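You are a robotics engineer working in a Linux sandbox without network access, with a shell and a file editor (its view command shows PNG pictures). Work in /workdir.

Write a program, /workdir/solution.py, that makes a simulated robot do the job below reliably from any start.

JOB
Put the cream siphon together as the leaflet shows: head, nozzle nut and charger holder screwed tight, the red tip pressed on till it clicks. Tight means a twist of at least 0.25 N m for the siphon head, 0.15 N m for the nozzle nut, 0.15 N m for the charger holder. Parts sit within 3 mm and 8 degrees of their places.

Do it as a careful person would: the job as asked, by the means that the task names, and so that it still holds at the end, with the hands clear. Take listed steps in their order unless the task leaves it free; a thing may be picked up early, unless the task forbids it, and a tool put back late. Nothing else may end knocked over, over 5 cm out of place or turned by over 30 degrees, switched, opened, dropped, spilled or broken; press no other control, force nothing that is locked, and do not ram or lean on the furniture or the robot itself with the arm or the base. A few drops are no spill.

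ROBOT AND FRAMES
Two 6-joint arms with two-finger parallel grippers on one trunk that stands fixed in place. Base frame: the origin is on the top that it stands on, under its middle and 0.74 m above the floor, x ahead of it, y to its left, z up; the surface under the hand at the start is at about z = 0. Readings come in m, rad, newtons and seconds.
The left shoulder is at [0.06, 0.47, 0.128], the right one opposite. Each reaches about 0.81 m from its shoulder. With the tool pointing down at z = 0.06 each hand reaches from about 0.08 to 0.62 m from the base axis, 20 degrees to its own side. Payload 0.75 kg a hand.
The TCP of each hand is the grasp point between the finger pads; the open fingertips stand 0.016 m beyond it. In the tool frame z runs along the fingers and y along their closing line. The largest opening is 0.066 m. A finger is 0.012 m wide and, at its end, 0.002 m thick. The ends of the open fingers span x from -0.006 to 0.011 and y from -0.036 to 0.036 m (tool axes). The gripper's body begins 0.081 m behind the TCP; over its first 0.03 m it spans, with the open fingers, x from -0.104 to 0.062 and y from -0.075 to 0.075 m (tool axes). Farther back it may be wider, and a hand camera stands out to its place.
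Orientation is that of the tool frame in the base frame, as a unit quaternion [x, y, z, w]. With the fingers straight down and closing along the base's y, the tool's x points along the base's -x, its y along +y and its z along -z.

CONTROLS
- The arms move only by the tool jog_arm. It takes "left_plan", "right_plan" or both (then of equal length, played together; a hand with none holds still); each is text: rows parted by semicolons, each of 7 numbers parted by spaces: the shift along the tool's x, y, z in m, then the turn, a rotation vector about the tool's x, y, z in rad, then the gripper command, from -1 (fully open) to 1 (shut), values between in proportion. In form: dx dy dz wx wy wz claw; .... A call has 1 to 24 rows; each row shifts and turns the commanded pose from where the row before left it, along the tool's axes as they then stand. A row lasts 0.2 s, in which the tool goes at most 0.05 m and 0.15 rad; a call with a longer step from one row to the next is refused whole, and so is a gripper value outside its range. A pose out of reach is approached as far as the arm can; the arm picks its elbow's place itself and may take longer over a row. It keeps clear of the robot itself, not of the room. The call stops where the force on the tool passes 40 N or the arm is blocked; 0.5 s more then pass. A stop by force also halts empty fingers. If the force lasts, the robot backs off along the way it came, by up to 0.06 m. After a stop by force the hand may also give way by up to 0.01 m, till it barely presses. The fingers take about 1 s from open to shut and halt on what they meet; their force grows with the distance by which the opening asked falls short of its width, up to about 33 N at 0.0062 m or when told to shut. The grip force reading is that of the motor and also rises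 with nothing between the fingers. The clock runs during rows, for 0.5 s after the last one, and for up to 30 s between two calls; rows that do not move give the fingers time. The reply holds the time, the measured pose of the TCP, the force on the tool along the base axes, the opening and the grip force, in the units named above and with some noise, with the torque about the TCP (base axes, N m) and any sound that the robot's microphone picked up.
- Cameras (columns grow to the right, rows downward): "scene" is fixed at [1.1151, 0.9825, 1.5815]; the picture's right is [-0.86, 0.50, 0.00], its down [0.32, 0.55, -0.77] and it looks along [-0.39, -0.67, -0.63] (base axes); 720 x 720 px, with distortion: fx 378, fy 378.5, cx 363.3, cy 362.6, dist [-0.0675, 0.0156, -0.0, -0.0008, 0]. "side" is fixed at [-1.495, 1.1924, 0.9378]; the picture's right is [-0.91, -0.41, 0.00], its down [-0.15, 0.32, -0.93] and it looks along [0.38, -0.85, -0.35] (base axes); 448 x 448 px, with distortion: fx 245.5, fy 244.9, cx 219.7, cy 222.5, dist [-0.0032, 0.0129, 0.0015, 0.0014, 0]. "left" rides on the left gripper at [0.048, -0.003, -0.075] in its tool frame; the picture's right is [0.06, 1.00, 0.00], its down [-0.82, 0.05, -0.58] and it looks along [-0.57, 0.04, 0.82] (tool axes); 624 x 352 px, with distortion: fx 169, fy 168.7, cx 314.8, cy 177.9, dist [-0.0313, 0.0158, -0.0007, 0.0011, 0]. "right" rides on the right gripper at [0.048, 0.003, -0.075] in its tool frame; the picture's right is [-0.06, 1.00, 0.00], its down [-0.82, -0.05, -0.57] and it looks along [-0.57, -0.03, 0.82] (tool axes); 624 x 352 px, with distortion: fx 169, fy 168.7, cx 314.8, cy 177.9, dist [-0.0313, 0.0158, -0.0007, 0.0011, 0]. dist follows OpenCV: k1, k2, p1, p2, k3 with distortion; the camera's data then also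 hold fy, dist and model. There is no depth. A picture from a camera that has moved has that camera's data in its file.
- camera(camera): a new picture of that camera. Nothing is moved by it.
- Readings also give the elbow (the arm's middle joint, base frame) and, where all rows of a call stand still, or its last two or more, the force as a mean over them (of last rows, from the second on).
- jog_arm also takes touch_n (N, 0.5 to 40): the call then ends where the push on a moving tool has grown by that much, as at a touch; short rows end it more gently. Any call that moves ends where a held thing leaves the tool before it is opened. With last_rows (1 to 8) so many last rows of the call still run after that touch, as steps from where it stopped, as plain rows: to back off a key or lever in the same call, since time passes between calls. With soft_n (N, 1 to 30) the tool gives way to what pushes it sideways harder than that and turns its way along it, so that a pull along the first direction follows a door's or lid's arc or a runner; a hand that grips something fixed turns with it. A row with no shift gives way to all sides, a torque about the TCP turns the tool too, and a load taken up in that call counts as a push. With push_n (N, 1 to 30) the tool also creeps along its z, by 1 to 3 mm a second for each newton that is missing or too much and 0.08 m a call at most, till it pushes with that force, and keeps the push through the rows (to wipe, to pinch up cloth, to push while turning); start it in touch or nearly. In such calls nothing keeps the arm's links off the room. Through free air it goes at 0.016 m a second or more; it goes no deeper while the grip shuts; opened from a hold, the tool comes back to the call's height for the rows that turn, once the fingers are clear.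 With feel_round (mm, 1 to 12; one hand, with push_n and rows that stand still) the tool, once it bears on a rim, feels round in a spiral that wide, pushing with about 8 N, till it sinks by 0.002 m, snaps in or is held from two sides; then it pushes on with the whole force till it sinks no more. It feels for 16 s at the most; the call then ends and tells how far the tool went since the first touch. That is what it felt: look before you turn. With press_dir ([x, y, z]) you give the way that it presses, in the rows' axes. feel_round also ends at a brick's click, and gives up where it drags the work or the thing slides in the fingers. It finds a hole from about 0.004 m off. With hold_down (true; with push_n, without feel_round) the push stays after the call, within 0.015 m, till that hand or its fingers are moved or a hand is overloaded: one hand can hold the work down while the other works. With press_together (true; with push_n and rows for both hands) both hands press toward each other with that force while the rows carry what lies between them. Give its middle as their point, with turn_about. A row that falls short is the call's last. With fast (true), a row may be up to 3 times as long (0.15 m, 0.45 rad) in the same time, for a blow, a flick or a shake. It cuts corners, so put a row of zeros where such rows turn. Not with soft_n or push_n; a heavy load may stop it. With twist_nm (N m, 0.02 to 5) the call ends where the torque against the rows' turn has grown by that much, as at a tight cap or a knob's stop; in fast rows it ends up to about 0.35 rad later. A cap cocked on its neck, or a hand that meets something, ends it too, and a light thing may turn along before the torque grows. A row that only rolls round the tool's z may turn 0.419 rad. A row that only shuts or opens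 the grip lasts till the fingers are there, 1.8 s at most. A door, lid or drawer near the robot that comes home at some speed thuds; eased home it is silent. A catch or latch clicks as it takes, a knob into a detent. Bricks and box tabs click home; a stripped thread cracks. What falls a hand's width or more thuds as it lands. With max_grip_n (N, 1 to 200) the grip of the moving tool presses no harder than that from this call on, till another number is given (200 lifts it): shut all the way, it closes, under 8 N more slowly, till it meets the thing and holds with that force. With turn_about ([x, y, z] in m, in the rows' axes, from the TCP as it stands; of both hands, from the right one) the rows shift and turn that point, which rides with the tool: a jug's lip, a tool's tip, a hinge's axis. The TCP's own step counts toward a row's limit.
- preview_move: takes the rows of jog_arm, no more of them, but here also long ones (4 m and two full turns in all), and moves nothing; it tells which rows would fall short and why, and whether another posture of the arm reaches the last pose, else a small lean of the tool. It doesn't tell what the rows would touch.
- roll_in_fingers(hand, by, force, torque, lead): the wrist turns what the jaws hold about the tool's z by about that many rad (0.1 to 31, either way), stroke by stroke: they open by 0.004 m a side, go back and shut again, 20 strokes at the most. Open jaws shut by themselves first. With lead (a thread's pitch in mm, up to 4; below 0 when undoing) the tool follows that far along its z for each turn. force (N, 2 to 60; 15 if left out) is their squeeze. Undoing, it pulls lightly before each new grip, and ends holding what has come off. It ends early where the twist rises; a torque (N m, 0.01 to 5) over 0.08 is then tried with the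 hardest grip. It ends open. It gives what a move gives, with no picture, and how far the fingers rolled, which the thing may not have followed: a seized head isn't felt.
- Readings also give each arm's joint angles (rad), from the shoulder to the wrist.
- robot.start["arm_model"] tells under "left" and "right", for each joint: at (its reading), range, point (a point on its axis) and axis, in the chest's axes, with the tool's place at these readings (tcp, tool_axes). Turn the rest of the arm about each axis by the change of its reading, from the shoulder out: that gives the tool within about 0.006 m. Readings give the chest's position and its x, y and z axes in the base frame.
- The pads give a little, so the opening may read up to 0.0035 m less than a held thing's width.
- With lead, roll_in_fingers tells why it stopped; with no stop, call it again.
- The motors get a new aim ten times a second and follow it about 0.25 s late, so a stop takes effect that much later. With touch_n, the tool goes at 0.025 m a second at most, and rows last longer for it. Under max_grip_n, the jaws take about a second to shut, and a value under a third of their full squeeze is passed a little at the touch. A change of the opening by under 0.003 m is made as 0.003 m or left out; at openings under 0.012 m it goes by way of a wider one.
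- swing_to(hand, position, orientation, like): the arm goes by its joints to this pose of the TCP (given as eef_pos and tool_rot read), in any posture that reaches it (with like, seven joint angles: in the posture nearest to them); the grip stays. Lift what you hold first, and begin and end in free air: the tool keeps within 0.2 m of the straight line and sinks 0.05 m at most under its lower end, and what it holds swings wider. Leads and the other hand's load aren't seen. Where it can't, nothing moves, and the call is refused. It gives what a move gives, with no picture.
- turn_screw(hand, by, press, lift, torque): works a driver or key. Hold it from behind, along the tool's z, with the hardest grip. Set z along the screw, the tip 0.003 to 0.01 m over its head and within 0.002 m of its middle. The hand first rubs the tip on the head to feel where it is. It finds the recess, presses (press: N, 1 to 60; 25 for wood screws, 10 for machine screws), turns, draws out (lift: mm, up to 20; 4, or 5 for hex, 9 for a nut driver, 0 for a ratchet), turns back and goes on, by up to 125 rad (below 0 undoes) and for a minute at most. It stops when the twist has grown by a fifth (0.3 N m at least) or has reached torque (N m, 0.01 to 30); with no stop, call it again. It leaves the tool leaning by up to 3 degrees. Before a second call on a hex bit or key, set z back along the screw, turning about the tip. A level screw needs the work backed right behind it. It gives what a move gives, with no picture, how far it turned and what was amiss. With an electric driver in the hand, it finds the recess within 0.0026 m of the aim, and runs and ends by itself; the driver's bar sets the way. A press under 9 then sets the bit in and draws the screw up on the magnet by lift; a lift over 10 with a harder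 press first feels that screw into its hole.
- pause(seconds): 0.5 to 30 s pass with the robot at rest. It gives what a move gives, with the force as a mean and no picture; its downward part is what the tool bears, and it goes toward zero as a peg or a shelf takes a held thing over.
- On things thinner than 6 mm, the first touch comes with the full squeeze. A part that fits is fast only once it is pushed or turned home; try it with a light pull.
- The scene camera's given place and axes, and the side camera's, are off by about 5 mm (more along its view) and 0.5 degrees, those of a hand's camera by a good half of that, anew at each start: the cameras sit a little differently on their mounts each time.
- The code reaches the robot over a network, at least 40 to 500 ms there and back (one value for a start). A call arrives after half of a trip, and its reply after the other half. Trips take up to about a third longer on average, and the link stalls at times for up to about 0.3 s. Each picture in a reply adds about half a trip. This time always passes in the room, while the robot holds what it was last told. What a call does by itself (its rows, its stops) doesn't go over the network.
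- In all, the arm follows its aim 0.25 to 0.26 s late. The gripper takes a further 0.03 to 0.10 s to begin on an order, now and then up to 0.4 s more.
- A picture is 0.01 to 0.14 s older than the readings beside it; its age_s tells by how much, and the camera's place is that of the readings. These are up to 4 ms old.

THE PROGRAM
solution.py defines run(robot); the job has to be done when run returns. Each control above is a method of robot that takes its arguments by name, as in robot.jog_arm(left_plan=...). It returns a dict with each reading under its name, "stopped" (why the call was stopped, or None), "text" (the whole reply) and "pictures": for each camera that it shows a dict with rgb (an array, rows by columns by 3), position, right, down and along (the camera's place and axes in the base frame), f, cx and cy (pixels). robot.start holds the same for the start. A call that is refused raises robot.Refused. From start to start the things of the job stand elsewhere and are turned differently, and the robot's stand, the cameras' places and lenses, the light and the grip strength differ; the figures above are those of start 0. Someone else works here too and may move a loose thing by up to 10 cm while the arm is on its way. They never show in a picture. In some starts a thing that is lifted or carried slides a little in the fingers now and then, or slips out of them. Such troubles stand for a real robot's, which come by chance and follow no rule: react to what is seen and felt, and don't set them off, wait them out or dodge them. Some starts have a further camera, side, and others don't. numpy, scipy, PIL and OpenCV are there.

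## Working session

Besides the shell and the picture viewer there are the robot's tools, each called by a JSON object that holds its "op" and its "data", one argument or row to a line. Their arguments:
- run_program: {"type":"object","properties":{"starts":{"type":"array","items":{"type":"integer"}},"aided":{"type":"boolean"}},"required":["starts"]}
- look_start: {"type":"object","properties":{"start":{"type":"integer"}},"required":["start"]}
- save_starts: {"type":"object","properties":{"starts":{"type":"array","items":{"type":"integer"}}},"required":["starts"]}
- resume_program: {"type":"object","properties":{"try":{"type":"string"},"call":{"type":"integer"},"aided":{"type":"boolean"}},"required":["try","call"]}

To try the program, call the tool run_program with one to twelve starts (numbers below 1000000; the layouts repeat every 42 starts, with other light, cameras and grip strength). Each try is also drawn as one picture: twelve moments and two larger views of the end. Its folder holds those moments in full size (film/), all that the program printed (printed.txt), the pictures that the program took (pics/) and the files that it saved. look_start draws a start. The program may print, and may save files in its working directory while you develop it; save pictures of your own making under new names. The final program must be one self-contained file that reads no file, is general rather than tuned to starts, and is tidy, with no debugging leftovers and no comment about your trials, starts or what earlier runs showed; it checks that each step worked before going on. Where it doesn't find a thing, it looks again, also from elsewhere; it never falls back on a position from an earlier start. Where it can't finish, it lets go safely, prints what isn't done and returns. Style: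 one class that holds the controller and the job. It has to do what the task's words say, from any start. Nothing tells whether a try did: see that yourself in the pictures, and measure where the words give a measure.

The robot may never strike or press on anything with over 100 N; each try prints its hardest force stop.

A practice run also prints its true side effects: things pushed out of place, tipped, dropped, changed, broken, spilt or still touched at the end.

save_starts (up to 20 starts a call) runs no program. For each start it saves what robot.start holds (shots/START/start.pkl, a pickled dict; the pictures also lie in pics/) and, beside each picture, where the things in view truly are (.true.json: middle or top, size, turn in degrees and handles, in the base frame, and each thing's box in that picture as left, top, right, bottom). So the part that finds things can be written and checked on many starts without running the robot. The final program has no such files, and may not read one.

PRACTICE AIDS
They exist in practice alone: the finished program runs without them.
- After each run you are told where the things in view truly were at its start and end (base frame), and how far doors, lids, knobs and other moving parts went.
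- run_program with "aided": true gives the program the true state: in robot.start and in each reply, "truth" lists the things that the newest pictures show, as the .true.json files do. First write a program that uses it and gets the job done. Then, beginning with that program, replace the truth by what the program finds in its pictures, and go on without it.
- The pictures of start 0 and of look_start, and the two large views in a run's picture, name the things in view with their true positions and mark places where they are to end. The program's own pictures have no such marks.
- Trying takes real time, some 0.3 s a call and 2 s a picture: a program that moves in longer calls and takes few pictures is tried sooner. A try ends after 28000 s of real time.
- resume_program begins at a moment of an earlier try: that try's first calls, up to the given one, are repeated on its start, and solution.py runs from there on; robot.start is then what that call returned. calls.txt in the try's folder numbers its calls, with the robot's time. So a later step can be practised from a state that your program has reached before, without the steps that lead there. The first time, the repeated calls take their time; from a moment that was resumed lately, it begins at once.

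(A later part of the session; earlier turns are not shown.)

```bash
cd /workdir && cat src/g_screw.py src/h_job.py src/z_end.py; cat harness.py dev_solution.py st.sh seg.sh build.sh
```

```text
    # ------------------------------------------------------------ screwing and pressing

    def hold_bottle(self, hand):
        self.rest(OTHER[hand])
        grasps, q, cost = self.holds(hand, self.places["bottle"])
        if np.isinf(cost.min()):
            raise self.Trouble("the bottle cannot be held where it stands")
        self.note("hold", cost.min(), cost.argmin() // 48, q[cost.argmin(), 0].round(2))
        self.set_grip(hand, WIDEST, max_grip_n=200)
        self.travel(hand, q[cost.argmin(), 0])
        for back in (0.035, 0.0):
            self.refit_built([self.look(hand)])
            goal = self.regrasp("bottle", grasps[cost.argmin()], self.tool(hand)) @ pose(p=(0, 0, -back))
            self.glide(hand, goal, 0.006)
            self.settle(hand, goal, 0.001, rise=0.003)
        self.close_on(hand, "bottle", 200)

    def leave_bottle(self, hand):
        self.withdraw(hand, 0.06)
        self.rest(hand)

    def from_above(self, name, roll, across=0.0):
        """The turner's pose on the part's axis, with its last joint about at this roll and its fingers beside what is in their way."""
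        drive, place = DRIVES[name], self.places[name]
        tools = place @ self.grasps(name, np.linspace(-np.pi, np.pi, 120, endpoint=False), 0.0, drive.height, drive.depth, across)
        rolls = -SIDE[self.turner] * self.angles(self.turner, tools)[:, 0, 5]
        cost = np.abs(rolls - roll) + 9 * (np.abs(rolls) > 2.85)
        if name in ("head", "tip"):
            cost += 9 * (np.abs(tools[:, :3, 0] @ place[:3, 0]) < 0.8)
        if np.isnan(cost).all():
            raise self.Trouble(f"the {name} cannot be reached from above")
        return tools[np.nanargmin(cost)]

    def rolled(self):
        return -SIDE[self.turner] * self.arms[self.turner].q[5]

    def roll(self, angle, step, **options):
        """Turns the turner's last joint alone; positive angles tighten."""
        count = int(abs(angle) / step) + 1
        return self.send(self.turner, list(self.arms[self.turner].aim @ pose(turn(2, angle * np.arange(1, count + 1) / count))), **options)

    def drive(self, name, angle, step, **options):
        """Turns the gripped part on its thread, and books how far it went."""
        start = self.rolled()
        reply = self.roll(angle, step, **options)
        angle = self.rolled() - start
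        self.built[name] = max(SEATS[name].home, self.built[name] - DRIVES[name].pitch * angle / (2 * np.pi))
        self.stand(self.places["bottle"] @ pose(turn(2, -angle * (name == "head"))))
        if self.arms[self.turner].opening < 0.6 * GRIPS[name].width:
            raise self.Trouble(f"the fingers slid off the {name}")
        return reply

    def twist(self, reply):
        """The torque against the turner's tightening."""
        arm = self.arms[self.turner]
        return -chain(arm.side, arm.q)[0][:3, 2] @ reply[self.turner + "_moment"]

    def hold_and_hover(self, name, roll):
        """One hand takes hold of the bottle, and the other opens over the part."""
        self.hold_bottle(OTHER[self.turner])
        self.set_grip(self.turner, GRIPS[name].width + 0.013, max_grip_n=200)
        goal = self.angles(self.turner, shifted(self.from_above(name, roll), APPROACH * UP))[0]
        if np.isnan(goal).any():
            raise self.Trouble(f"the {name} cannot be reached from above")
        self.travel(self.turner, goal)

    def reach_round(self, name, heights, across=0.0):
        """Lowers the turner on the part's axis by these heights, looking anew before each."""
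        for up in heights:
            self.refit_built([self.look(self.turner)], np.arange(-3, 4) * 0.3 if name == "head" and up else (0.0,))
            goal = shifted(self.from_above(name, self.rolled(), across), up * UP)
            self.glide(self.turner, goal, 0.007)
            self.settle(self.turner, goal, 0.002 if up else 0.0008, UP * (FINGERTIP - DRIVES[name].depth), 0.004 if up else 0.0015)

    def loosen_grip(self, name):
        self.set_grip(self.turner, GRIPS[name].width + 0.011, max_grip_n=200)

    def turn_back(self, name, roll, across=0.0):
        """Lets go of the part, turns the wrist back to this roll and reaches round the part again."""
        hand, lift = self.turner, DRIVES[name].lift
        if lift:
            self.withdraw(hand, lift)
        else:
            self.loosen_grip(name)
        self.roll(-SIDE[hand] * self.angles(hand, self.from_above(name, roll))[0, 5] - self.rolled(), 0.41)
        self.reach_round(name, (0.02, 0) if lift else (0,), across)

    def wrench(self, name, friction):
        """Grips hard and turns on in small steps, till the twist is well over tight or the fingers slide. Returns the twists felt."""
        arm, tight = self.arms[self.turner], DRIVES[name].tight
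        self.close_on(self.turner, name, 200)
        width, felt = arm.opening, [0.0]
        while len(felt) <= 10 and self.rolled() < 2.85 and felt[-1] < tight + SURPLUS:
            reply = self.drive(name, 0.06, 0.04)
            felt.append(self.twist(reply) - friction)
            if reply["stopped"] or arm.opening < width - 0.001 or max(felt) > max(tight, felt[-1] + 0.09):
                break
        self.note("   wrench", self.rolled(), np.round(felt[1:], 2), reply[OTHER[self.turner] + "_moment"][2] if felt[1:] else "", width, arm.opening)
        return felt

    def tighten(self, name, friction):
        """Twists the part home, with a fresh grip whenever the fingers slide. Tells whether it came tight."""
        tight, peaks = DRIVES[name].tight, []
        while True:
            felt = self.wrench(name, friction)
            peaks.append(max(felt))
            if peaks[-1] > tight + SURPLUS or sum(peak > tight + 0.45 * SURPLUS for peak in peaks) == 3:
                return True
            if len(peaks) == 6 or (len(felt) > 10 and peaks[-1] < 0.07):
                return max(peaks) > tight + 0.25 * SURPLUS
            if self.rolled() > 2.3 or DRIVES[name].lift:
                self.turn_back(name, 0.8, 0.002)
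            else:
                self.loosen_grip(name)
                self.reach_round(name, (0,), 0.002)

    def screw(self, name):
        """Screws a part that lies on its thread tight, stroke by stroke."""
        hand, drive, seat = self.turner, DRIVES[name], SEATS[name]
        self.hold_and_hover(name, -STROKE - 0.2)
        idle, snags = [self.twist(self.roll(0.1, 0.05)) for _ in range(2)], 0
        self.reach_round(name, (0.02, 0))
        for _ in range(11):
            self.close_on(hand, name, drive.squeeze)
            self.driven.add(name)
            self.glide(hand, shifted(self.tool(hand), -0.002 * UP))
            reply = self.drive(name, STROKE - 0.05 - self.rolled(), 0.25, twist_nm=0.1)
            self.note("stroke", self.rolled(), "left", (self.built[name] - seat.home) * 1000, self.twist(reply), reply[OTHER[hand] + "_moment"][2], np.round(idle, 2))
            if not reply["stopped"]:
                idle.append(self.twist(reply))
            elif self.built[name] > (seat.loose + seat.home) / 2 and snags < 2:
                snags += 1
                self.drive(name, -min(1.5, self.rolled() + 2.85), 0.2)
            elif self.tighten(name, np.clip(np.median(idle), 0.0, 0.2)):
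                return
            self.turn_back(name, -STROKE)
        raise self.Trouble(f"the {name} does not come tight")

    def press(self, name):
        """Presses a part straight down till it clicks."""
        hand, arm = self.turner, self.arms[self.turner]
        self.hold_and_hover(name, 0.0)
        self.reach_round(name, (0.02, 0))
        self.close_on(hand, name, 200)
        self.driven.add(name)
        start, self.sounds, clicked = self.tool(hand), [], 0
        for _ in range(18):
            sunk = start[2, 3] - self.tool(hand)[2, 3]
            push = self.glide(hand, shifted(start, -(sunk + 0.003) * UP), 0.002)[hand + "_ft_force"][2]
            self.note("   press", (self.tool(hand) - start)[:3, 3] * 1000, push)
            clicked += any("snap" in sound or "click" in sound for sound in self.sounds)
            if clicked > 2 or push > (26 if clicked else 33) or sunk > 0.016:
                break
        self.send(hand, [chain(arm.side, arm.q)[0]])

    # ------------------------------------------------------------ the steps

    def place_bottle(self):
        """Stands the bottle where both hands can work on it."""
        self.find_siphon()
        spot, self.turner = self.work_spot()
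        if length((spot - self.places["bottle"][:3, 3])[:2]) > 0.001:
            ground = pose(p=spot)
            hand = self.take("bottle", ground, 0.0)
            self.bring(hand, ground, 0.0)
            for height in (0.02, 0.008):
                self.glance(hand)
                self.lower(hand, ground, height, 0.002)
            self.sink(hand, ground, 0.02, 6.0)
            self.let_go(hand)
            self.find_siphon()
            if length(self.places["bottle"][:3, 3] - spot) > 0.02:
                raise self.Trouble("the bottle does not stand where it was put")

    def watch(self, hand, name, placed=False):
        """Sets the other hand's camera to see the held part and its mouth from the side, clear of the way down."""
        arm, watcher, mouth = self.arms[hand], OTHER[hand], self.seat(name)
        stations = [self.over(hand, mouth, 0.0), self.over(hand, mouth, -SEATS[name].depth)]
        ahead = np.array([nearest(q, arm.q) for q in self.angles(hand, np.array(stations + [stations[1] @ pose(p=-APPROACH * UP)]))])
        arm.ahead = ahead[np.isfinite(ahead).all(1)]
        try:
            if not placed or self.clearance(watcher, self.arms[watcher].q, things={})[0] < 0.012:
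                marks = apply(mouth, np.outer([-0.015, 0, HOVER], UP))
                unlike = [self.view_from(hand).camera[:3, 3], mouth[:3, 3] + np.cross(self.tool(hand)[:3, 1], UP)]
                if not self.look_at(watcher, marks, 0.11, (0.15, 0.6), unlike):
                    raise self.Trouble(f"the seat of the {name} cannot be watched")
        finally:
            arm.ahead = ahead[:0]

    def line_up(self, hand, name):
        """Brings the held part just over its mouth, till the pictures show it in line."""
        for allowed in np.array([0.5, 0.5, 0.5, 0.7, 0.9, 1.2, 1.5]) * MM * (1 if name == "piston" else 1.4):
            self.sight(hand)
            mouth = self.seat(name)
            *aside, height = self.offset(hand, mouth)
            self.note("offset", self.offset(hand, mouth) * 1000, (self.tool(hand) @ self.arms[hand].load.place)[:2, 2])
            if length(aside) < allowed and height < 0.006:
                return mouth
            self.watch(hand, name, placed=True)
            high = height > 0.014 or length(aside) > 0.004
            self.lower(hand, mouth, 0.01 if high else 0.0035, 0.002 if high else 0.8 * allowed)
        raise self.Trouble(f"the {name} does not come in line with its seat")

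    def put_on(self, name):
        """Takes a part up and sets it on its seat, while the other hand watches from the side."""
        seat = SEATS[name]
        if not self.on_siphon(name):
            self.locate(name)
        hand = self.take(name, self.seat(name), seat.depth)
        self.driven.discard(name)
        self.bring(hand, self.seat(name), seat.depth)
        self.watch(hand, name)
        for peck in range(8 if name == "piston" else 4):
            aside = 0.0006 * (peck > 1) * turn(2, 2.4 * peck)[0]
            depth = self.sink(hand, shifted(self.line_up(hand, name), aside), seat.depth, seat.push)
            self.note("sunk", depth * 1000)
            if depth > seat.entered:
                break
            self.glide(hand, self.over(hand, self.seat(name), 0.009), 0.004)
        else:
            raise self.Trouble(f"the {name} does not go onto its seat")
        self.let_go(hand)
        if np.isinf(self.inspect(name, [self.look(hand), self.look(OTHER[hand])])):
            raise self.Trouble(f"the {name} does not sit right")

    def assemble(self, name):
        """One step of the leaflet."""
        if name == "bottle":
            return self.place_bottle()
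        if name not in self.built:
            self.put_on(name)
        if name in DRIVES:
            (self.press if name == "tip" else self.screw)(name)
            self.withdraw(self.turner, 0.045)
            self.leave_bottle(OTHER[self.turner])
            if self.inspect(name) > 0.0022:
                raise self.Trouble(f"the {name} is not home")
        self.built[name] = SEATS[name].home
        self.stand(self.places["bottle"])

    def clear_hands(self):
        """Puts down what is held, lets go of what is gripped, and takes both hands out of the way."""
        hands = sorted(self.arms, key=lambda hand: (bool(self.arms[hand].load), -self.tool(hand)[2, 3]))
        for hand in hands * 2:
            arm = self.arms[hand]
            with suppress(self.Trouble, self.robot.Refused):
                if arm.load:
                    self.put_aside(hand)
                elif arm.grip == 1 or self.clearance(hand, arm.q)[0] < 0.004:
                    self.withdraw(hand, 0.05)
            with suppress(self.Trouble, self.robot.Refused):
                self.rest(hand)

    def achieve(self, name):
        """Tries a step till it has worked, looking at how things stand after each trouble."""
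        for attempt in range(ATTEMPTS):
            try:
                if any(arm.load for arm in self.arms.values()):
                    raise self.Trouble("what a hand holds could not be put down")
                if attempt % 3 == 2:
                    self.seek([other for other in LOOKS if other not in self.built and not self.on_siphon(other)], self.survey())
                if attempt and name in SEATS:
                    self.find_siphon()
                    if name not in self.places or self.on_siphon(name):
                        self.inspect(name)
                self.assemble(name)
                return True
            except (self.Trouble, self.robot.Refused) as trouble:
                print(f"{name}: {trouble}")
                self.note("TROUBLE", trouble)
            finally:
                self.clear_hands()
        return False

    def run(self):
        self.take_stock()
        steps = ["bottle", *SEATS]
        while steps and self.achieve(steps[0]):
            steps.pop(0)
        print("Not done: " + ", ".join(steps) if steps else "The siphon is put together.")
    def note(self, *words):
        pass

    def note_fit(self, score, views, tint):
        self.last_score, self.last_views, self.last_tint = score, views, tint


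def run(robot):
    SiphonJob(robot).run()
"""development harness: logging, checkpoints, truth"""
import os; os.environ.setdefault('OMP_NUM_THREADS','1'); os.environ.setdefault('OPENBLAS_NUM_THREADS','1')
import pickle, time, traceback, copy
from siphon import *
import siphon
cv2.setNumThreads(1)
np.set_printoptions(precision=4,suppress=True,linewidth=200)
NAMES={'siphon bottle':'bottle','head gasket':'gasket','valve piston':'piston','gas charger':'charger','siphon head':'head','nozzle nut':'nut','charger holder':'holder','tulip tip':'tip'}
def fmt(w):
    if isinstance(w,(float,np.floating)): return '%.4g'%w
    return str(w)
def light(view):
    return Record(**{k:v for k,v in vars(view).items() if k not in ('smooth','tints','edges','maps')})
def load_view(path):
    v=pickle.load(open(path,'rb')); return revive(v)
def revive(v):
    if hasattr(siphon,'develop'): siphon.develop(v)
    else: v.smooth=cv2.GaussianBlur(255*(np.float32(v.rgb)/255)**0.75,(0,0),0.6)
    v.maps={}
    return v
def truth_place(t):
    """rough pose from the practice truth"""
    n=NAMES[t['name']]; c=np.array(t['centre']); tilt=np.radians(t['tilt']); yaw=np.radians(t['yaw'])
    if t['tilt']<45:
        R=turn(2,yaw+np.pi)
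        if n=='head': c=c-R[:,0]*0.010
    else: R=frame([np.cos(yaw),np.sin(yaw),0],UP)
    return pose(R,c-R[:,2]*HEIGHT[n]/2-[0.002,0,0])
class Dev(SiphonJob):
    def __init__(s,robot,resume=None):
        if resume:
            s.__dict__.update(pickle.load(open(resume,'rb'))); s.robot=robot
            for a in s.arms.values(): a.strained=True
        else:
            s.ncall=0; s.truth={t['name']:t for t in robot.start.get('truth',[])}; s.tag=''; s.now=0
            super().__init__(robot)
        s.out=open('log.txt','w'); s.calls=[]; s.t0=time.time(); os.makedirs('views',exist_ok=True)
    def note(s,*w):
        s.out.write('[%d %.0fs cpu%.0f] '%(s.ncall,s.now,time.process_time())+' '.join(fmt(x) for x in w)+'\n'); s.out.flush()
    def call(s,name,**k):
        aims={h:a.aim.copy() for h,a in s.arms.items()}
        s.ncall+=1
        r=super().call(name,**k)
        s.now=r.get('time',s.now); s.reply=r if name!='camera' else getattr(s,'reply',None)
        for t in r.get('truth',[]) or []: s.truth[t['name']]=t
        s.calls.append((s.ncall,name,k,{a:b for a,b in r.items() if a!='pictures'},aims,{h:(a.q.copy(),a.play.copy()) for h,a in s.arms.items()}))
        if r.get('stopped'): s.note('STOPPED',name,r['stopped'][:250])
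        for line in r.get('text','').split('\n'):
            if any(w in line.lower() for w in ('sound','click','heard','thud','crack')): s.note('SOUND',line)
        return r
    def look(s,hand):
        v=super().look(hand); v.n=s.ncall; v.tag=s.tag; v.truth=copy.deepcopy(s.truth); v.places=dict(s.places); v.held={a.load.name:s.tool(h)@a.load.place for h,a in s.arms.items() if a.load}
        pickle.dump(light(v),open('views/%04d.pkl'%s.ncall,'wb')); return v
    def checkpoint(s,name):
        d={k:v for k,v in s.__dict__.items() if k not in ('robot','out','calls','t0','last_views')}
        pickle.dump(d,open('cp_%s.pkl'%name,'wb')); s.note('CHECKPOINT',name,s.ncall); s.save()
    def save(s): pickle.dump(s.calls,open('calls.pkl','wb'))
    def guarded(s,f):
        try: f()
        except Exception: s.note(traceback.format_exc()); print(traceback.format_exc()[-600:])
        finally: s.save(); s.note('END wall',time.time()-s.t0)
def board_from_truth(j):
    t=j.truth['siphon parts board']; j.board=pose(turn(2,np.radians(t['yaw'])),[t['centre'][0]-0.002,t['centre'][1],0])
def fit_from_truth(j,name,U):
    tn=[a for a,b in NAMES.items() if b==name][0]; t=U[-1].truth[tn]; P=truth_place(t); c=middle_of(name,P)
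    if name=='head': P=shifted(P,[0,0,t['foot_top_z'][0]-P[2,3]])
    lying=abs(P[2,2])<0.5; best=None
    for a in (np.arange(16)*np.pi/8 if lying else [0]):
        if lying: R=frame([np.cos(a),np.sin(a),0],UP); P=pose(R,c-R[:,2]*HEIGHT[name]/2)
        P=shifted(P,search({name:P},U,{},0.014)[0])
        g,=fit([group({name:P},0.004,0.05,0.2 if lying or name=='head' else 0)],U,slack=0.0004)
        if best is None or g.score>best.score: best=g
    return best,c
def tr(j,name):
    t=j.truth.get([a for a,b in NAMES.items() if b==name][0]); return t and (name,t['centre'],t['yaw'],t['tilt'],t['foot_top_z'])
class Job(Dev):
    def achieve(s,name):
        s.tag=name; s.step=name; s.checkpoint('before_'+name); done=super().achieve(name)
        s.note('DONE' if done else 'FAILED',name,*( [tr(s,n) for n in {'bottle',name}] if s.truth else [])); return done
    def clear_hands(s):
        import sys
        if sys.exc_info()[0] is not None: return      # a slip in the code: stop here
        super().clear_hands()
    def inspect(s,name,views=None):
        r=super().inspect(name,views)
        if s.truth: s.note('   truth',tr(s,name),tr(s,'bottle'))
        return r
    def hold_and_hover(s,name,roll):
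        s.checkpoint('on_'+name); super().hold_and_hover(name,roll)
    def go_on(s):
        steps=['bottle',*SEATS]; steps=steps[steps.index(s.step):]
        while steps and s.achieve(steps[0]): steps.pop(0)
        print('left',steps)
import sys; sys.path.insert(0,'/workdir')
from harness import *
def run(robot):
    j=Job(robot); j.tag='survey'; j.guarded(j.run)
#!/bin/bash
# st.sh run : short status of each try
for d in $(ls -d runs/$1_start* | sort -V); do echo "== $d $(grep -h 'DONE\|FAILED' $d/log.txt | awk '{printf "%s:%s%s ", $5, $2, ($4=="FAILED"?"(FAILED)":"")}') $(grep END $d/log.txt)"; grep -h "TROUBLE\|Error\|SOUND" $d/log.txt | cut -c1-150 | head -${2:-12}; done
#!/bin/bash
# seg.sh run from to [width]: log lines between two call numbers
awk -v a=$2 -v b=$3 '{n=substr($1,2)+0} n>=a && n<=b' runs/$1/log.txt | grep -v "${SKIP:-settle}" | sed -E 's/ cpu[0-9]+\]/]/; s/([0-9]\.[0-9]{2})[0-9]{2}([] ])/\1\2/g; s/  +/ /g' | cut -c1-${4:-190}
#!/bin/bash
cd /workdir; cat src/[a-z]_*.py > siphon.py; python -c "import siphon"
```

```bash
cd /workdir && sed -n 175,245p src/b_parts.py; cat t52.py; cat show.py; cat ed.py; cat t51.py; cat tc.py
```

```text
def end_over_end(name, place):
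    return place @ pose(turn(0, np.pi), HEIGHT[name] * UP)


# ---------------------------------------------------------------- pictures


def picture_pose(picture):
    u, _, v = np.linalg.svd(np.column_stack([picture["right"], picture["down"], picture["along"]]))
    return pose(u @ v, picture["position"])


def lens_of(picture):
    return Record(focal=np.array([picture["f"], picture.get("fy", picture["f"])]), centre=np.array([picture["cx"], picture["cy"]]),
                  warp=np.array(picture.get("dist", [0.0] * 5), float), size=np.array(picture["rgb"].shape[1::-1]))


def project(lens, camera, points):
    local = (points - camera[:3, 3]) @ camera[:3, :3]
    flat = local[..., :2] / np.maximum(local[..., 2:], 1e-4)
    r2 = np.minimum((flat ** 2).sum(-1, keepdims=True), 9)
    k1, k2, p1, p2 = lens.warp[:4]
    warped = flat * (1 + k1 * r2 + k2 * r2 ** 2 + 2 * (flat @ (p2, p1))[..., None]) + r2 * (p2, p1)
    return warped * lens.focal + lens.centre


def rays_of(lens, pixels):
    matrix = np.array([[lens.focal[0], 0, lens.centre[0]], [0, lens.focal[1], lens.centre[1]], [0, 0, 1]])
    flat = cv2.undistortPointsIter(np.asarray(pixels, float).reshape(-1, 1, 2), matrix, lens.warp, None, None, (3, 40, 1e-9))
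    return unit(np.column_stack([flat[:, 0], np.ones(len(flat))]))


def sample(image, pixels):
    grid = np.float32(pixels).reshape(-1, pixels.shape[-2], 2)
    values = cv2.remap(image, grid, None, cv2.INTER_LINEAR, borderMode=cv2.BORDER_REPLICATE)
    return values.reshape(pixels.shape[:-1] + image.shape[2:])


def in_sight(view, points, margin=2.0):
    """Which points lie in the picture, and not behind a hand (margin in pixels)."""
    pixels = project(view.lens, view.camera, points)
    seen = (pixels > 2).all(-1) & (pixels < view.lens.size - 3).all(-1)
    for to_tool, hulls in view.hands:
        seen[seen] = ~behind_hulls(hulls, apply(to_tool, view.camera[:3, 3]), apply(to_tool, points[seen]), margin / view.lens.focal[0])
    return seen


def features(view):
    """Features off the robot's hands: their rays in the camera's frame, and their descriptions.

    They are sought in a stereographic redrawing of the picture, in which shapes stay the same all over the wide view."""
    scale, half = 2.6 * view.lens.focal[0], np.array([285, 200])

    def rays_at(spots):
        flat = (spots - half) / scale
        square = (flat ** 2).sum(-1, keepdims=True)
        return np.concatenate([2 * flat, 1 - square], -1) / (1 + square)

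    grid = np.dstack(np.meshgrid(np.arange(2 * half[0]), np.arange(2 * half[1])))
    drawn = sample(view.smooth.mean(2), project(view.lens, np.eye(4), rays_at(grid)))
    points, marks = cv2.SIFT_create(contrastThreshold=0.01, enable_precise_upscale=True).detectAndCompute(np.uint8(drawn), None)
    spots, sizes = np.array([point.pt for point in points]), np.array([point.size for point in points])
    rays = rays_at(spots)
    pixels = project(view.lens, np.eye(4), rays)
    keep = in_sight(view, apply(view.camera, 2 * rays), margin=6) & (sizes < 14) & (np.minimum(pixels, view.lens.size - pixels).min(1) > 6)
    return Record(rays=rays[keep], marks=np.sqrt(marks / marks.sum(1, keepdims=True))[keep], sizes=sizes[keep],
                  spots=np.unique(spots[keep], axis=0, return_index=True, return_inverse=True)[1:])


def matches(first, second, cameras, gate):
    """Pairs of features that look alike and whose rays meet within the gate (rad), with how unlike they are."""
from show import *
import re
def ratios(place,view):
    out=[]
    for P in (place,end_over_end('holder',place)):
        disc=apply(P,[(0,0,0)]+[(0.005*np.cos(a),0.005*np.sin(a),0) for a in range(6)]); wall=apply(P,np.outer(np.linspace(0.015,0.06,7),UP))
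        toward=view.camera[:3,3]-disc[0]; facing=-unit(toward)@P[:3,2]
        if facing<0.2 or not in_sight(view,disc).all(): continue
        n=unit(toward-P[:3,2]*(toward@P[:3,2])); m=np.cross(n,P[:3,2])
        fl=[np.median(sample(view.smooth,project(view.lens,view.camera,wall+0.0133*(n*np.cos(a)+m*np.sin(a)))))+3 for a in (-0.8,-0.4,0,0.4,0.8)]
        e=np.median(sample(view.smooth,project(view.lens,view.camera,disc)))+3
        out.append('%s f%.2f d%.2f e%.0f /mid %.2f /min %.2f'%('A' if P is place else 'B',facing,length(toward),e,e/fl[2],e/min(fl)))
    return out
for d in sorted(glob.glob('runs/02[248]_start*')):
    L=[l for l in open(d+'/log.txt') if 'refit holder' in l]
    if not L: continue
    n=int(L[0][1:].split()[0]); F=[f for f in sorted(glob.glob(d+'/views/*.pkl')) if int(f[-8:-4])<=n][-3:]; V=[load_view(f) for f in F]
    P=V[-1].places['holder']; 
    G=[fit([group({'holder':p},0.004,0.06,0.15)],V[:2],{},0.0012,(8,5,3,2))[0] for p in (P,end_over_end('holder',P))]
    print(d[5:],'%.2f %.2f'%(G[0].score,G[1].score),sum((ratios(G[0].parts['holder'],v) for v in V),[]))
from harness import *
import glob
from tools import mont
def loadjob(run,cp):
    j=Dev.__new__(Dev); j.__dict__.update(pickle.load(open(f'{run}/cp_{cp}.pkl','rb'))); j.note=lambda *w:print(*[fmt(x) for x in w]); return j
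def views_of(run,j=None,tag=None):
    V=[pickle.load(open(f,'rb')) for f in sorted(glob.glob(run+'/views/*.pkl'))]
    V=[revive(v) for v in V if tag is None or v.tag==tag]
    if j: [j.place_view(v) for v in V]
    return V
def draw(v,parts,screens={},size=300,pad=1.6,centre=None,half=None,text=''):
    cols=visible_outline(v,parts,screens,1.5); uv=project(v.lens,v.camera,cols[0])
    if centre is not None:
        c=project(v.lens,v.camera,np.array(centre)); h=half/length(centre-v.camera[:3,3])*169
    elif len(uv)<3: return np.zeros((size,size,3),np.uint8)
    else: c=(uv.min(0)+uv.max(0))/2; h=max(np.ptp(uv,axis=0).max()*pad/2,15)
    k=size/2/h; at=centre if centre is not None else cols[0].mean(0)
    up=project(v.lens,v.camera,at+UP*0.001)-project(v.lens,v.camera,at); a=np.arctan2(up[0],-up[1]); R=np.array([[np.cos(a),np.sin(a)],[-np.sin(a),np.cos(a)]])*k
    im=cv2.warpAffine(v.rgb[...,::-1].copy(),np.c_[R,size/2-R@c],(size,size),flags=cv2.INTER_CUBIC); im=np.clip(255*(im/255.)**0.75,0,255).astype(np.uint8)
    for u,f in zip(uv,cols[4]): cv2.circle(im,tuple(np.round((size/2+R@(u-c))*8).astype(int)),5,(0,255,0) if f else (255,255,0),-1,cv2.LINE_AA,3)
    cv2.putText(im,text,(3,size-5),0,0.4,(255,255,255),1)
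    return im
def cal(n):
    j=loadjob('cal',n); return j,views_of(j.run_dir,j,'survey')
def sub(path, old, new, count=1):
    s=open(path).read(); assert old in s, (path, old[:60]); open(path,'w').write(s.replace(old,new,count))
def between(path, a, b, new):
    s=open(path).read(); i=s.index(a); k=s.index(b,i) if b else len(s); open(path,'w').write(s[:i]+new+s[k:])
"""t51.py part run:from:to ... plain crops (no overlay) round the part for all views in the range"""
from show import *
import sys
ims=[]; name=sys.argv[1]
for a in sys.argv[2:]:
    a=a.split(':'); run=a[0].replace('_','_start')
    for n in range(int(a[1]),int(a[2])+1):
        f='runs/%s/views/%04d.pkl'%(run,n)
        if not os.path.exists(f): continue
        v=load_view(f); P=dict(v.places); P.update(getattr(v,'held',{}))
        c=np.array(v.truth[[k for k,b in NAMES.items() if b==name][0]]['centre']) if v.truth else middle_of(name,P[name])
        ims.append(draw(v,{name:P[name] if os.environ.get('O') else pose(p=(0,0,-9))},centre=c,half=float(os.environ.get('HALF',0.055)),size=int(os.environ.get('SIZE',240)),text='%s %d %s'%(a[0],v.n,v.hand)))
mont(ims,'v/a.png',cols=int(os.environ.get('COLS',6)),labels=['']*99)
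"""tc.py run from to part,part : calls with truth"""
import pickle,sys
from harness import NAMES
C=pickle.load(open('/workdir/runs/%s/calls.pkl'%sys.argv[1].replace('_','_start'),'rb')); parts=sys.argv[4].split(','); last=None
for c in C:
    if int(sys.argv[2])<=c[0]<=int(sys.argv[3]):
        r=c[3]; t=[ (NAMES[t['name']][:3],*t['centre'],t['yaw'],t['tilt']) for t in r.get('truth',[]) or [] if NAMES.get(t['name']) in parts]
        h=c[2].get('hand') or c[2].get('camera') or [k[:-5] for k in c[2] if k.endswith('_plan')][0]
        n=len(c[2].get(h+'_plan','').split(';'))
        if len(sys.argv)>5 and t==last: continue
        print(c[0],c[1][:4],h[0],n,*([r.get(h+'_ft_force'),r.get(h+'_eef_pos'),r.get(h+'_grip_width')] if c[1]!='camera' else []),'' if t==last else str(t).replace("'",'').replace(',',''),'STOP' if r.get('stopped') else ''); last=t
```

```bash
cd /workdir && ./st.sh 028 14
```

```text
== runs/028_start8 bottle:150s gasket:215s head:418s piston:493s nut:683s charger:746s holder:1083s tip:1295s  [859 1295s cpu108] END wall 3829
[582 832s cpu79] TROUBLE the holder does not go onto its seat
[756 1129s cpu95] TROUBLE the seat of the tip cannot be watched
[843 1265s cpu107] SOUND heard: snap
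== runs/028_start11 bottle:179s gasket:409s head:997s piston:1083s nut:1450s charger:1536s holder:1816s tip:2082s  [1110 2082s cpu102] END wall 7070
[130 259s cpu24] TROUBLE the gasket does not sit right
[617 1121s cpu59] TROUBLE the nut slipped out of the left hand
[998 1850s cpu89] TROUBLE the seat of the tip cannot be watched
[1091 2039s cpu101] SOUND heard: snap
== runs/028_start13 bottle:144s gasket:959s head:1524s piston:1596s nut:1808s charger:2006s holder:2334s tip:2463s  [1630 2463s cpu167] END wall 7030
[127 218s cpu24] TROUBLE the gasket does not sit right
[198 335s cpu33] TROUBLE the gasket does not sit right
[313 532s cpu50] TROUBLE the gasket does not sit right
[381 643s cpu58] TROUBLE the gasket does not sit right
[444 752s cpu66] TROUBLE the gasket does not sit right
[1219 1815s cpu118] TROUBLE the right arm is not in the posture that was planned
[1229 1825s cpu118] TROUBLE the right arm is not in the posture that was planned
[1404 2089s cpu145] TROUBLE the holder does not go onto its seat
[1614 2431s cpu165] SOUND heard: snap
== runs/028_start16 bottle:151s gasket:672s head:1110s piston:1180s nut:2808s(FAILED)  [1751 2808s cpu148] END wall 6277
[136 224s cpu27] TROUBLE the gasket does not sit right
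[205 341s cpu35] TROUBLE the gasket does not sit right
[328 544s cpu51] TROUBLE the gasket does not sit right
[850 1256s cpu89] TROUBLE the left arm was stopped on its way
[1003 1532s cpu100] TROUBLE the bottle is nowhere to be seen
[1179 1833s cpu113] TROUBLE the bottle is nowhere to be seen
[1311 2058s cpu120] TROUBLE the bottle is nowhere to be seen
[1443 2282s cpu128] TROUBLE the bottle is nowhere to be seen
[1619 2583s cpu140] TROUBLE the bottle is nowhere to be seen
[1751 2808s cpu148] TROUBLE the bottle is nowhere to be seen
== runs/028_start17 bottle:144s gasket:1090s(FAILED)  [633 1090s cpu86] END wall 2409
[122 210s cpu24] TROUBLE the gasket does not sit right
[192 330s cpu32] TROUBLE the gasket does not sit right
[306 525s cpu46] TROUBLE the gasket does not sit right
[369 643s cpu54] TROUBLE the gasket does not sit right
[435 757s cpu62] TROUBLE the gasket does not sit right
[553 954s cpu76] TROUBLE the gasket does not sit right
[630 1078s cpu85] TROUBLE the gasket does not sit right
== runs/028_start18 bottle:148s gasket:217s head:424s piston:502s nut:719s charger:782s holder:1179s tip:1666s  [987 1666s cpu113] END wall 4463
[529 864s cpu62] TROUBLE the holder is nowhere to be seen
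[759 1247s cpu87] SOUND heard: thud
[763 1250s cpu88] TROUBLE the tip does not sit right
[838 1400s cpu97] TROUBLE no free way for the left arm
[970 1632s cpu111] SOUND heard: snap
== runs/028_start19 bottle:156s gasket:249s head:492s piston:570s nut:793s charger:862s holder:1104s tip:1263s  [763 1263s cpu82] END wall 3651
[744 1223s cpu80] SOUND heard: snap
== runs/028_start20 bottle:1941s(FAILED)  [1125 1941s cpu107] END wall 3797
[194 370s cpu35] TROUBLE the bottle is nowhere to be seen
[343 626s cpu46] TROUBLE the bottle is nowhere to be seen
[527 937s cpu62] TROUBLE the bottle is nowhere to be seen
[665 1169s cpu72] TROUBLE the bottle is nowhere to be seen
[803 1400s cpu82] TROUBLE the bottle is nowhere to be seen
[987 1710s cpu97] TROUBLE the bottle is nowhere to be seen
[1125 1941s cpu107] TROUBLE the bottle is nowhere to be seen
== runs/028_start21 bottle:153s gasket:230s head:532s piston:588s nut:791s charger:855s holder:1095s tip:1231s  [824 1231s cpu89] END wall 3826
[807 1200s cpu88] SOUND heard: snap
== runs/028_start22 bottle:153s gasket:249s head:499s piston:576s nut:791s charger:862s holder:1076s tip:1236s  [776 1236s cpu84] END wall 3672
[758 1199s cpu83] SOUND heard: snap
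== runs/028_start23 bottle:155s gasket:1106s(FAILED)  [657 1106s cpu87] END wall 2541
[127 215s cpu25] TROUBLE the gasket does not sit right
[204 343s cpu33] TROUBLE the gasket does not sit right
[322 539s cpu48] TROUBLE the gasket does not sit right
[393 657s cpu57] TROUBLE the gasket does not sit right
[468 778s cpu64] TROUBLE the gasket does not sit right
[577 972s cpu79] TROUBLE the gasket does not sit right
[654 1094s cpu87] TROUBLE the gasket does not sit right
== runs/028_start24 bottle:149s gasket:331s head:570s piston:650s nut:1121s charger:1185s holder:1403s tip:1535s  [966 1535s cpu104] END wall 4407
[128 208s cpu25] TROUBLE the gasket does not sit right
[511 807s cpu66] TROUBLE the right hand missed the nut
[563 900s cpu71] TROUBLE the fingers slid off the nut
[949 1502s cpu103] SOUND heard: snap
```

```bash
cd /workdir && ./seg.sh 028_start8 735 757; echo; ./seg.sh 028_start11 975 999; echo; ./seg.sh 028_start13 1205 1232; python tc.py 028_13 1210 1230 charger | cut -c1-170
```

```text
[739 1093s] match tip [ 0.21 -0.02 0. ] [(0.71, -0.4), (0.53, 0.4), (0.48, -0.2), (0.53, 0.4)]
[739 1093s] grasp tip left cost 2.91 tilt 1.75 [ 1.37 0.59 1.26 -0.22 1.28 -1.79] 0.0314
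[745 1109s] refit tip 0.78 [ 0.555 -0.68 -0.43]
[750 1113s] refit tip 0.82 [-0.09 0.11 0.39]
[752 1116s] width tip 0.0151
[753 1118s] bring 1.718 [ 1.07 -0.22 2.62 0.02 -0.96 -0.05]
[755 1124s] crossed True 0.03598
[756 1129s] TROUBLE the seat of the tip cannot be watched

[975 1798s] crossed True 0.03061
[981 1811s] fit holder 0.77 [-0.62 1.65 -0.28] top 0.684 [-0.24 1.59 -0.20] eye [-0.22 -0.82 1.496 ] tint 0.83 
[981 1811s] inspect holder 0.77 [-0.22 -0.04 -0.08] 0.005003
[981 1811s] truth ('holder', [0.194, -0.09, 0.207], 95.0, 0, [0.171, 0.244]) ('bottle', [0.205, -0.079, 0.08], 84.0, 0, [0.01, 0.15])
[982 1816s] DONE holder ('bottle', [0.205, -0.079, 0.08], 84.0, 0, [0.01, 0.15]) ('holder', [0.194, -0.09, 0.207], 95.0, 0, [0.171, 0.244])
[982 1816s] CHECKPOINT before_tip 982
[986 1826s] match tip [0.20 0.10 0. ] [(0.71, 0.1), (0.46, 0.0), (0.39, 0.1), (0.47, 0.0)]
[986 1826s] grasp tip left cost 2.279 tilt 1.35 [ 1.27 0.18 1.91 -0.18 0.95 -2.16] 0.0314
[989 1831s] refit tip 0.75 [ 0.40 -0.07 0.91]
[992 1834s] refit tip 0.734 [ 0.273 -0.14 0.41]
[995 1840s] width tip 0.015
[996 1843s] bring 1.612 [ 0.93 0.61 1.11 1.3 1.5 -1.68]
[998 1850s] TROUBLE the seat of the tip cannot be watched

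[1209 1790s] crossed True 0.03155
[1215 1803s] fit nut 0.59 [-2.52 -0.57 -0.83] top 0.56 [-2.26 -0.06 -1.51] eye [-3.61 0.58 0.60] tint 1 
[1215 1803s] inspect nut 0.59 [0.57 0.11 0.68] 0.06964
[1215 1803s] truth ('nut', [0.166, -0.07, 0.192], -84.0, 0, [0.175, 0.209]) ('bottle', [0.173, -0.056, 0.08], -78.0, 0, [0.01, 0.15])
[1216 1808s] DONE nut ('nut', [0.166, -0.07, 0.192], -84.0, 0, [0.175, 0.209]) ('bottle', [0.173, -0.056, 0.08], -78.0, 0, [0.01, 0.15])
[1216 1808s] CHECKPOINT before_charger 1216
[1219 1815s] TROUBLE the right arm is not in the posture that was planned
[1229 1825s] TROUBLE the right arm is not in the posture that was planned
1210 jog_ l 13 [0.8, -0.3, -3.3] [0.238, 0.4318, 0.2778] 0.0659 [(cha 0.244 -0.37 0.032 26.0 0)] 
1211 swin r 1 [0.4, 0.0, 2.1] [0.1684, -0.0635, 0.2429] 0.0331  
1212 jog_ r 17 [0.7, 0.6, 3.4] [0.1787, -0.1165, 0.1718] 0.0331  
1213 came r 1  
1214 jog_ r 17 [0.7, -7.4, -2.0] [0.125, -0.0805, 0.2009] 0.0331  
1215 came r 1  
1216 jog_ r 19 [4.2, 1.8, 3.9] [0.2419, -0.4176, 0.2838] 0.0331  
1217 jog_ r 19 [1.8, 0.4, 3.5] [0.2641, -0.4086, 0.0788] 0.0331  
1218 came r 1  
1219 jog_ r 20 [6.3, 0.5, -1.0] [0.1973, -0.4843, 0.0823] 0.0331  
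1221 jog_ r 21 [6.1, 0.8, -1.3] [0.1973, -0.4843, 0.0823] 0.0331  
1223 jog_ r 23 [6.5, 2.0, -0.5] [0.1973, -0.4843, 0.0823] 0.0331  
1225 jog_ r 13 [6.8, 0.3, -0.9] [0.1973, -0.4843, 0.0823] 0.0331  
1226 jog_ r 13 [5.8, 0.5, -0.5] [0.1973, -0.4843, 0.0823] 0.0331  
1228 jog_ r 13 [-6.6, 5.1, -3.8] [0.1795, -0.8072, 0.3842] 0.0331  
1229 jog_ r 12 [0.5, -1.3, 2.6] [0.2715, -0.6099, 0.1183] 0.0331  
1230 swin r 1 [2.1, -0.5, 2.8] [0.2723, -0.6091, 0.1174] 0.0331  
```

```bash
cd /workdir && ./seg.sh 028_start18 715 765; echo ...; ./seg.sh 028_start18 820 840; echo; ./seg.sh 028_start24 470 565
```

```text
[715 1174s] fit holder 0.69 [ 0.71 -1.91 -0.66] top 0.68 [ 2.01 -1.84 -0.39] eye [ 0.77 -1.41 0.49] tint 0.89 
[715 1174s] inspect holder 0.69 [-0.54 0.37 -0.26] 0.0205
[715 1174s] truth ('holder', [0.21, 0.14, 0.207], -119.0, 0, [0.171, 0.244]) ('bottle', [0.216, 0.154, 0.08], 141.0, 0, [0.01, 0.15])
[716 1179s] DONE holder ('bottle', [0.216, 0.154, 0.08], 141.0, 0, [0.01, 0.15]) ('holder', [0.21, 0.14, 0.207], -119.0, 0, [0.171, 0.244])
[716 1179s] CHECKPOINT before_tip 716
[720 1189s] match tip [ 0.23 -0.01 0. ] [(0.84, 0.1), (0.47, -0.0), (0.45, 0.1), (0.47, -0.0)]
[720 1189s] grasp tip left cost 2.953 tilt 1.35 [ 1.27 0.74 0.98 -0.08 1.56 -0.71] 0.0314
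[724 1200s] refit tip 0.71 [ 1.09 -0.59 1.26 ]
[726 1202s] refit tip 0.73 [0.02 0.34 1.01]
[729 1206s] width tip 0.015
[730 1208s] bring 1.68 [ 0.49 0.14 1.83 1.2 1.9 -2.1 ]
[736 1220s] fit tip 0.57 [-0.62 -1.43 1.18] top 0.57 [-0.47 -0.58 0.26] eye [ 1.25 -0.85 2.08] tint 0.77 
[736 1220s] offset [ 0.19 0.47 34.87] [-0.012 0.00]
[738 1225s] lowered 10 [ 0.22 1.25 10.70]
[740 1225s] fit tip 0.601 [ 0.25 0.28 -0.11] top 0.56 [0.85 0.94 0.06] eye [ 2.33 -0.48 2.48] tint 0.69 
[740 1225s] offset [-0.47 1.68 10.40] [0.001 0.00]
[744 1231s] lowered 3.5 [ 0.33 -0.28 3.09]
[746 1231s] fit tip 0.71 [-0.80 -0.71 -0.38] top 0.57 [ 0.11 -0.06 -0.89] eye [ 2.53 -0.51 1.56] tint 0.68 other
[746 1231s] offset [-2.35 2.02 3.50] [0.11 0.05]
[750 1237s] lowered 3.5 [0.01 0.43 4.48]
[752 1237s] fit tip 0.68 [-0.36 -0.14 0.11] top 0.58 [-0.13 0.10 0.38] eye [ 2.394 -0.405 2.01] tint 0.69 
[752 1237s] offset [-0.24 0.91 4.15] [0.02 0.006 ]
[753 1240s] sink [0.02 0.26 2.09] 0 7.789 -2.5
[754 1241s] sink [-0.43 -0.062 2.20] 3.163 7.789 8.4
[755 1242s] sink [-0.64 -0.12 1.99] 5.849 7.789 10.7
[756 1242s] sink [-0.176 -0.30 0.27] 6.268 7.789 12.6
[757 1244s] sink [ 0.73 -0.37 -4.10] 2.707 7.789 11.1
[758 1245s] sink [-0.23 -0.87 -5.92] 2.865 7.789 11.9
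[758 1245s] sunk 5.928
[759 1247s] SOUND heard: thud
[763 1250s] fit tip 0.54 [ 2.20 -7.17 -5.04] top 0.59 [-0.05 0.03 0.11] eye [2.08 0.13 1.86] tint 0.0003681 
[763 1250s] inspect tip 0.54 [-5.80 -4.72 1.84] 0.0388
[763 1250s] truth ('tip', [0.21, 0.205, 0.019], -102.0, 84, [0.005, 0.033]) ('bottle', [0.216, 0.154, 0.08], 140.0, 0, [0.01, 0.15])
[763 1250s] TROUBLE the tip does not sit right
...
[823 1369s] match tip [0.21 0.20 0. ] [(0.7, 0.3), (0.69, 0.1), (0.63, -0.0), (0.61, -0.4)]
[823 1369s] found tip 0.70 [0.21 0.20 0.01] [ 0.93 -0.10 0.34]
[828 1382s] match tip [0.21 0.20 0. ] [(0.5, 0.5), (0.54, 0.4), (0.42, 0.0), (0.41, -0.3)]
[828 1382s] grasp tip left cost 4.245 tilt 1.75 [ 1.47 -0.16 2.5 -0.79 0.77 1.95] 0.0218
[832 1392s] refit tip 0.55 [ 0.45 2.15 -0.857 ]
[834 1394s] refit tip 0.54 [ 0.21 -0.268 0.09]
[837 1398s] width tip 0.015
[838 1400s] bring 1.474 [ 0.63 -0.41 2.75 -0.77 -1.14 0.54]
[838 1400s] TROUBLE no free way for the left arm

[470 736s] refit built 0.55 [ 0.40 -0.86 0.04] 0.001906
[473 741s] width bottle 0.0593
[479 753s] refit built 0.62 [ 0.90 -2.31 -1.09] 0.06416
[481 754s] refit built 0.62 [-0.05 -0.50 -0.68] 0.02329
[484 758s] width nut 0.0221
[486 764s] stroke 2.543 left 2.184 0.02874 -0.01 [0.03 0.02]
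[489 768s] refit built 0.64 [-0.11 -0.149 1.05] -0.05762
[492 772s] width nut 0.0214
[494 778s] stroke 2.541 left 1.369 0.01015 0.04 [0.03 0.02 0.03]
[497 782s] refit built 0.62 [-0.19 0.56 0.40] -0.007356
[499 785s] width nut 0.0221
[501 791s] stroke 2.532 left 0.55 0.05846 0 [0.03 0.02 0.03 0.01]
[504 795s] refit built 0.62 [ 0.07 0.18 -0.69] 0.06616
[508 800s] width nut 0.0223
[510 806s] STOPPED jog_arm stopped in row 20 (right hand): the torque grew by the amount asked; the commanded pose is now the measured one
[510 806s] stroke 1.944 left 0 0.009319 -0.02 [0.03 0.02 0.03 0.01 0.06]
[511 807s] STOPPED jog_arm stopped in row 1 (right hand): the held thing left the tool; the commanded pose is now the measured one
[511 807s] width nut 0
[511 807s] TROUBLE the right hand missed the nut
[520 823s] crossed True 0.03518
[526 835s] refit built 0.65 [-1.186 2.86 -0.73] -0.01835
[530 847s] refit built 0.57 [-0.67 0.193 0.32] 0.01323
[534 856s] fit nut 0.68 [-0.423 0.60 0.021 ] top 0.58 [-0.49 0.19 -0.79] eye [ 0.23 0.89 -0.45] tint 1 
[534 856s] inspect nut 0.68 [ 0.22 -0.12 0.81] 0.02383
[534 856s] truth ('nut', [0.219, -0.072, 0.192], -167.0, 0, [0.175, 0.209]) ('bottle', [0.231, -0.083, 0.08], -143.0, 0, [0.01, 0.15])
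[534 856s] CHECKPOINT on_nut 534
[535 860s] hold 1.243 2 [ 1.3 0.43 2.24 -0.04 -1.08 0.02]
[538 865s] crossed True 0.02199
[540 868s] refit built 0.565 [-0.62 2.02 2.82] -0.06629
[542 870s] refit built 0.53 [ 0.54 -0.88 0.57] 0.006265
[545 874s] width bottle 0.0589
[551 886s] refit built 0.61 [ 0.57 -1.56 -2.32] 0.0619
[553 888s] refit built 0.61 [ 0.019 -0.46 -0.63] -0.01295
[556 892s] width nut 0.0221
[558 895s] STOPPED jog_arm stopped in row 4 (right hand): the torque grew by the amount asked; the commanded pose is now the measured one
[558 895s] stroke -1.979 left 0.715 -0.06801 0.12 [0.01 0.03]
[559 896s] width nut 0.0193
[563 900s] STOPPED jog_arm stopped in row 2 (right hand): the held thing left the tool; the commanded pose is now the measured one
[563 900s] TROUBLE the fingers slid off the nut
```

```bash
cd /workdir && python - <<'E'
import pickle,numpy as np
from siphon import *
np.set_printoptions(precision=3,suppress=True,linewidth=200)
C=pickle.load(open('runs/028_start13/calls.pkl','rb'))
for c in C:
    if 1217<=c[0]<=1231 and c[1]!='camera':
        print(c[0],c[1],c[3].get('stopped'),c[3]['right_joint angles'],'aim',c[4]['right'][:3,3]); print('    ',[l[:400] for l in c[3]['text'].split('\n') if ':' not in l[:25] or 'note' in l or 'short' in l][:4], [k for k in c[3] if not k.startswith(('left_','right_'))])
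E
sed -n 1215,1232p runs/028_start13/calls.txt | cut -c1-200
```

```text
1217 jog_arm None [0.051, 0.106, 0.0, 2.142, 0.258, 1.55, 1.759] aim [ 0.238 -0.419  0.287]
     ["right joints allow a turn about the tool's z of: [1.222, -4.712]"] ['stopped', 'text', 'time', "right joints allow a turn about the tool's z of", 'chest position', 'chest axes', 'truth']
1219 jog_arm None [0.194, -0.183, 0.0, 2.429, -0.204, 1.473, 1.321] aim [ 0.263 -0.409  0.078]
     ["right hand out of reach, approached as far as the arm can: row 9 (row 9: the arm would meet the robot's body; short by 0.005 m and 0.035 rad)", "right joints allow a turn about the tool's z of: [1.745, -4.363]"] ['stopped', 'text', 'time', 'right hand out of reach, approached as far as the arm can', "right joints allow a turn about the tool's z of", 'chest position', 'chest axes', 'truth']
1221 jog_arm None [0.194, -0.183, 0.0, 2.429, -0.204, 1.473, 1.321] aim [ 0.216 -0.352  0.094]
     ["right hand out of reach, approached as far as the arm can: row 1 (row 1: the arm would meet the robot's body; short by 0.016 m and 0.14 rad)", "right joints allow a turn about the tool's z of: [1.745, -4.363]"] ['stopped', 'text', 'time', 'right hand out of reach, approached as far as the arm can', "right joints allow a turn about the tool's z of", 'chest position', 'chest axes', 'truth']
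1223 jog_arm None [0.194, -0.183, 0.0, 2.429, -0.204, 1.473, 1.321] aim [ 0.244 -0.417  0.28 ]
     ["right hand out of reach, approached as far as the arm can: row 1 (row 1: the arm would meet the robot's body; short by 0.021 m and 0.14 rad)", "right joints allow a turn about the tool's z of: [1.745, -4.363]"] ['stopped', 'text', 'time', 'right hand out of reach, approached as far as the arm can', "right joints allow a turn about the tool's z of", 'chest position', 'chest axes', 'truth']
1225 jog_arm None [0.194, -0.183, 0.0, 2.429, -0.204, 1.473, 1.321] aim [ 0.244 -0.417  0.28 ]
     ["right hand out of reach, approached as far as the arm can: row 1 (row 1: the arm would meet the robot's body; short by 0.021 m and 0.14 rad)", "right joints allow a turn about the tool's z of: [1.745, -4.363]"] ['stopped', 'text', 'time', 'right hand out of reach, approached as far as the arm can', "right joints allow a turn about the tool's z of", 'chest position', 'chest axes', 'truth']
1226 jog_arm None [0.194, -0.183, 0.0, 2.429, -0.204, 1.473, 1.321] aim [ 0.192 -0.382  0.08 ]
     ["right hand out of reach, approached as far as the arm can: row 1 (row 1: the arm would meet the robot's body; short by 0.036 m and 0.087 rad)", "right joints allow a turn about the tool's z of: [1.745, -4.363]"] ['stopped', 'text', 'time', 'right hand out of reach, approached as far as the arm can', "right joints allow a turn about the tool's z of", 'chest position', 'chest axes', 'truth']
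1228 jog_arm None [-0.742, 0.215, 0.0, 1.365, -1.436, 2.131, 0.731] aim [ 0.075 -0.051  0.14 ]
     ["right joints allow a turn about the tool's z of: [2.269, -3.665]"] ['stopped', 'text', 'time', "right joints allow a turn about the tool's z of", 'chest position', 'chest axes', 'truth']
1229 jog_arm None [-0.538, 0.239, 0.0, 1.833, -0.063, 1.838, 2.295] aim [ 0.222 -0.469  0.123]
     ["right joints allow a turn about the tool's z of: [0.698, -5.236]"] ['stopped', 'text', 'time', "right joints allow a turn about the tool's z of", 'chest position', 'chest axes', 'truth']
1230 swing_to None [-0.536, 0.239, 0.0, 1.834, -0.058, 1.833, 2.297] aim [ 0.206 -0.121  0.141]
     [] ['stopped', 'text', 'time', 'chest position', 'chest axes', 'truth']
1231 jog_arm None [-0.126, -0.14, 0.0, 1.873, -0.038, 1.805, 1.159] aim [ 0.271 -0.61   0.118]
     ["right joints allow a turn about the tool's z of: [1.92, -4.189]"] ['stopped', 'text', 'time', "right joints allow a turn about the tool's z of", 'chest position', 'chest axes', 'truth']
1215 1803.0 s camera
1216 1808.0 s jog_arm
1217 1812.6 s jog_arm
1218 1812.7 s camera
1219 1815.2 s jog_arm
1220 1816.1 s jog_arm
1221 1817.0 s jog_arm
1222 1818.1 s jog_arm
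1223 1818.9 s jog_arm
1224 1822.2 s jog_arm
1225 1825.2 s jog_arm
1226 1826.0 s swing_to
1227 1829.2 s jog_arm
1228 1832.5 s jog_arm
1229 1834.8 s jog_arm
1230 1834.8 s camera
1231 1837.5 s jog_arm
1232 1837.6 s camera
```

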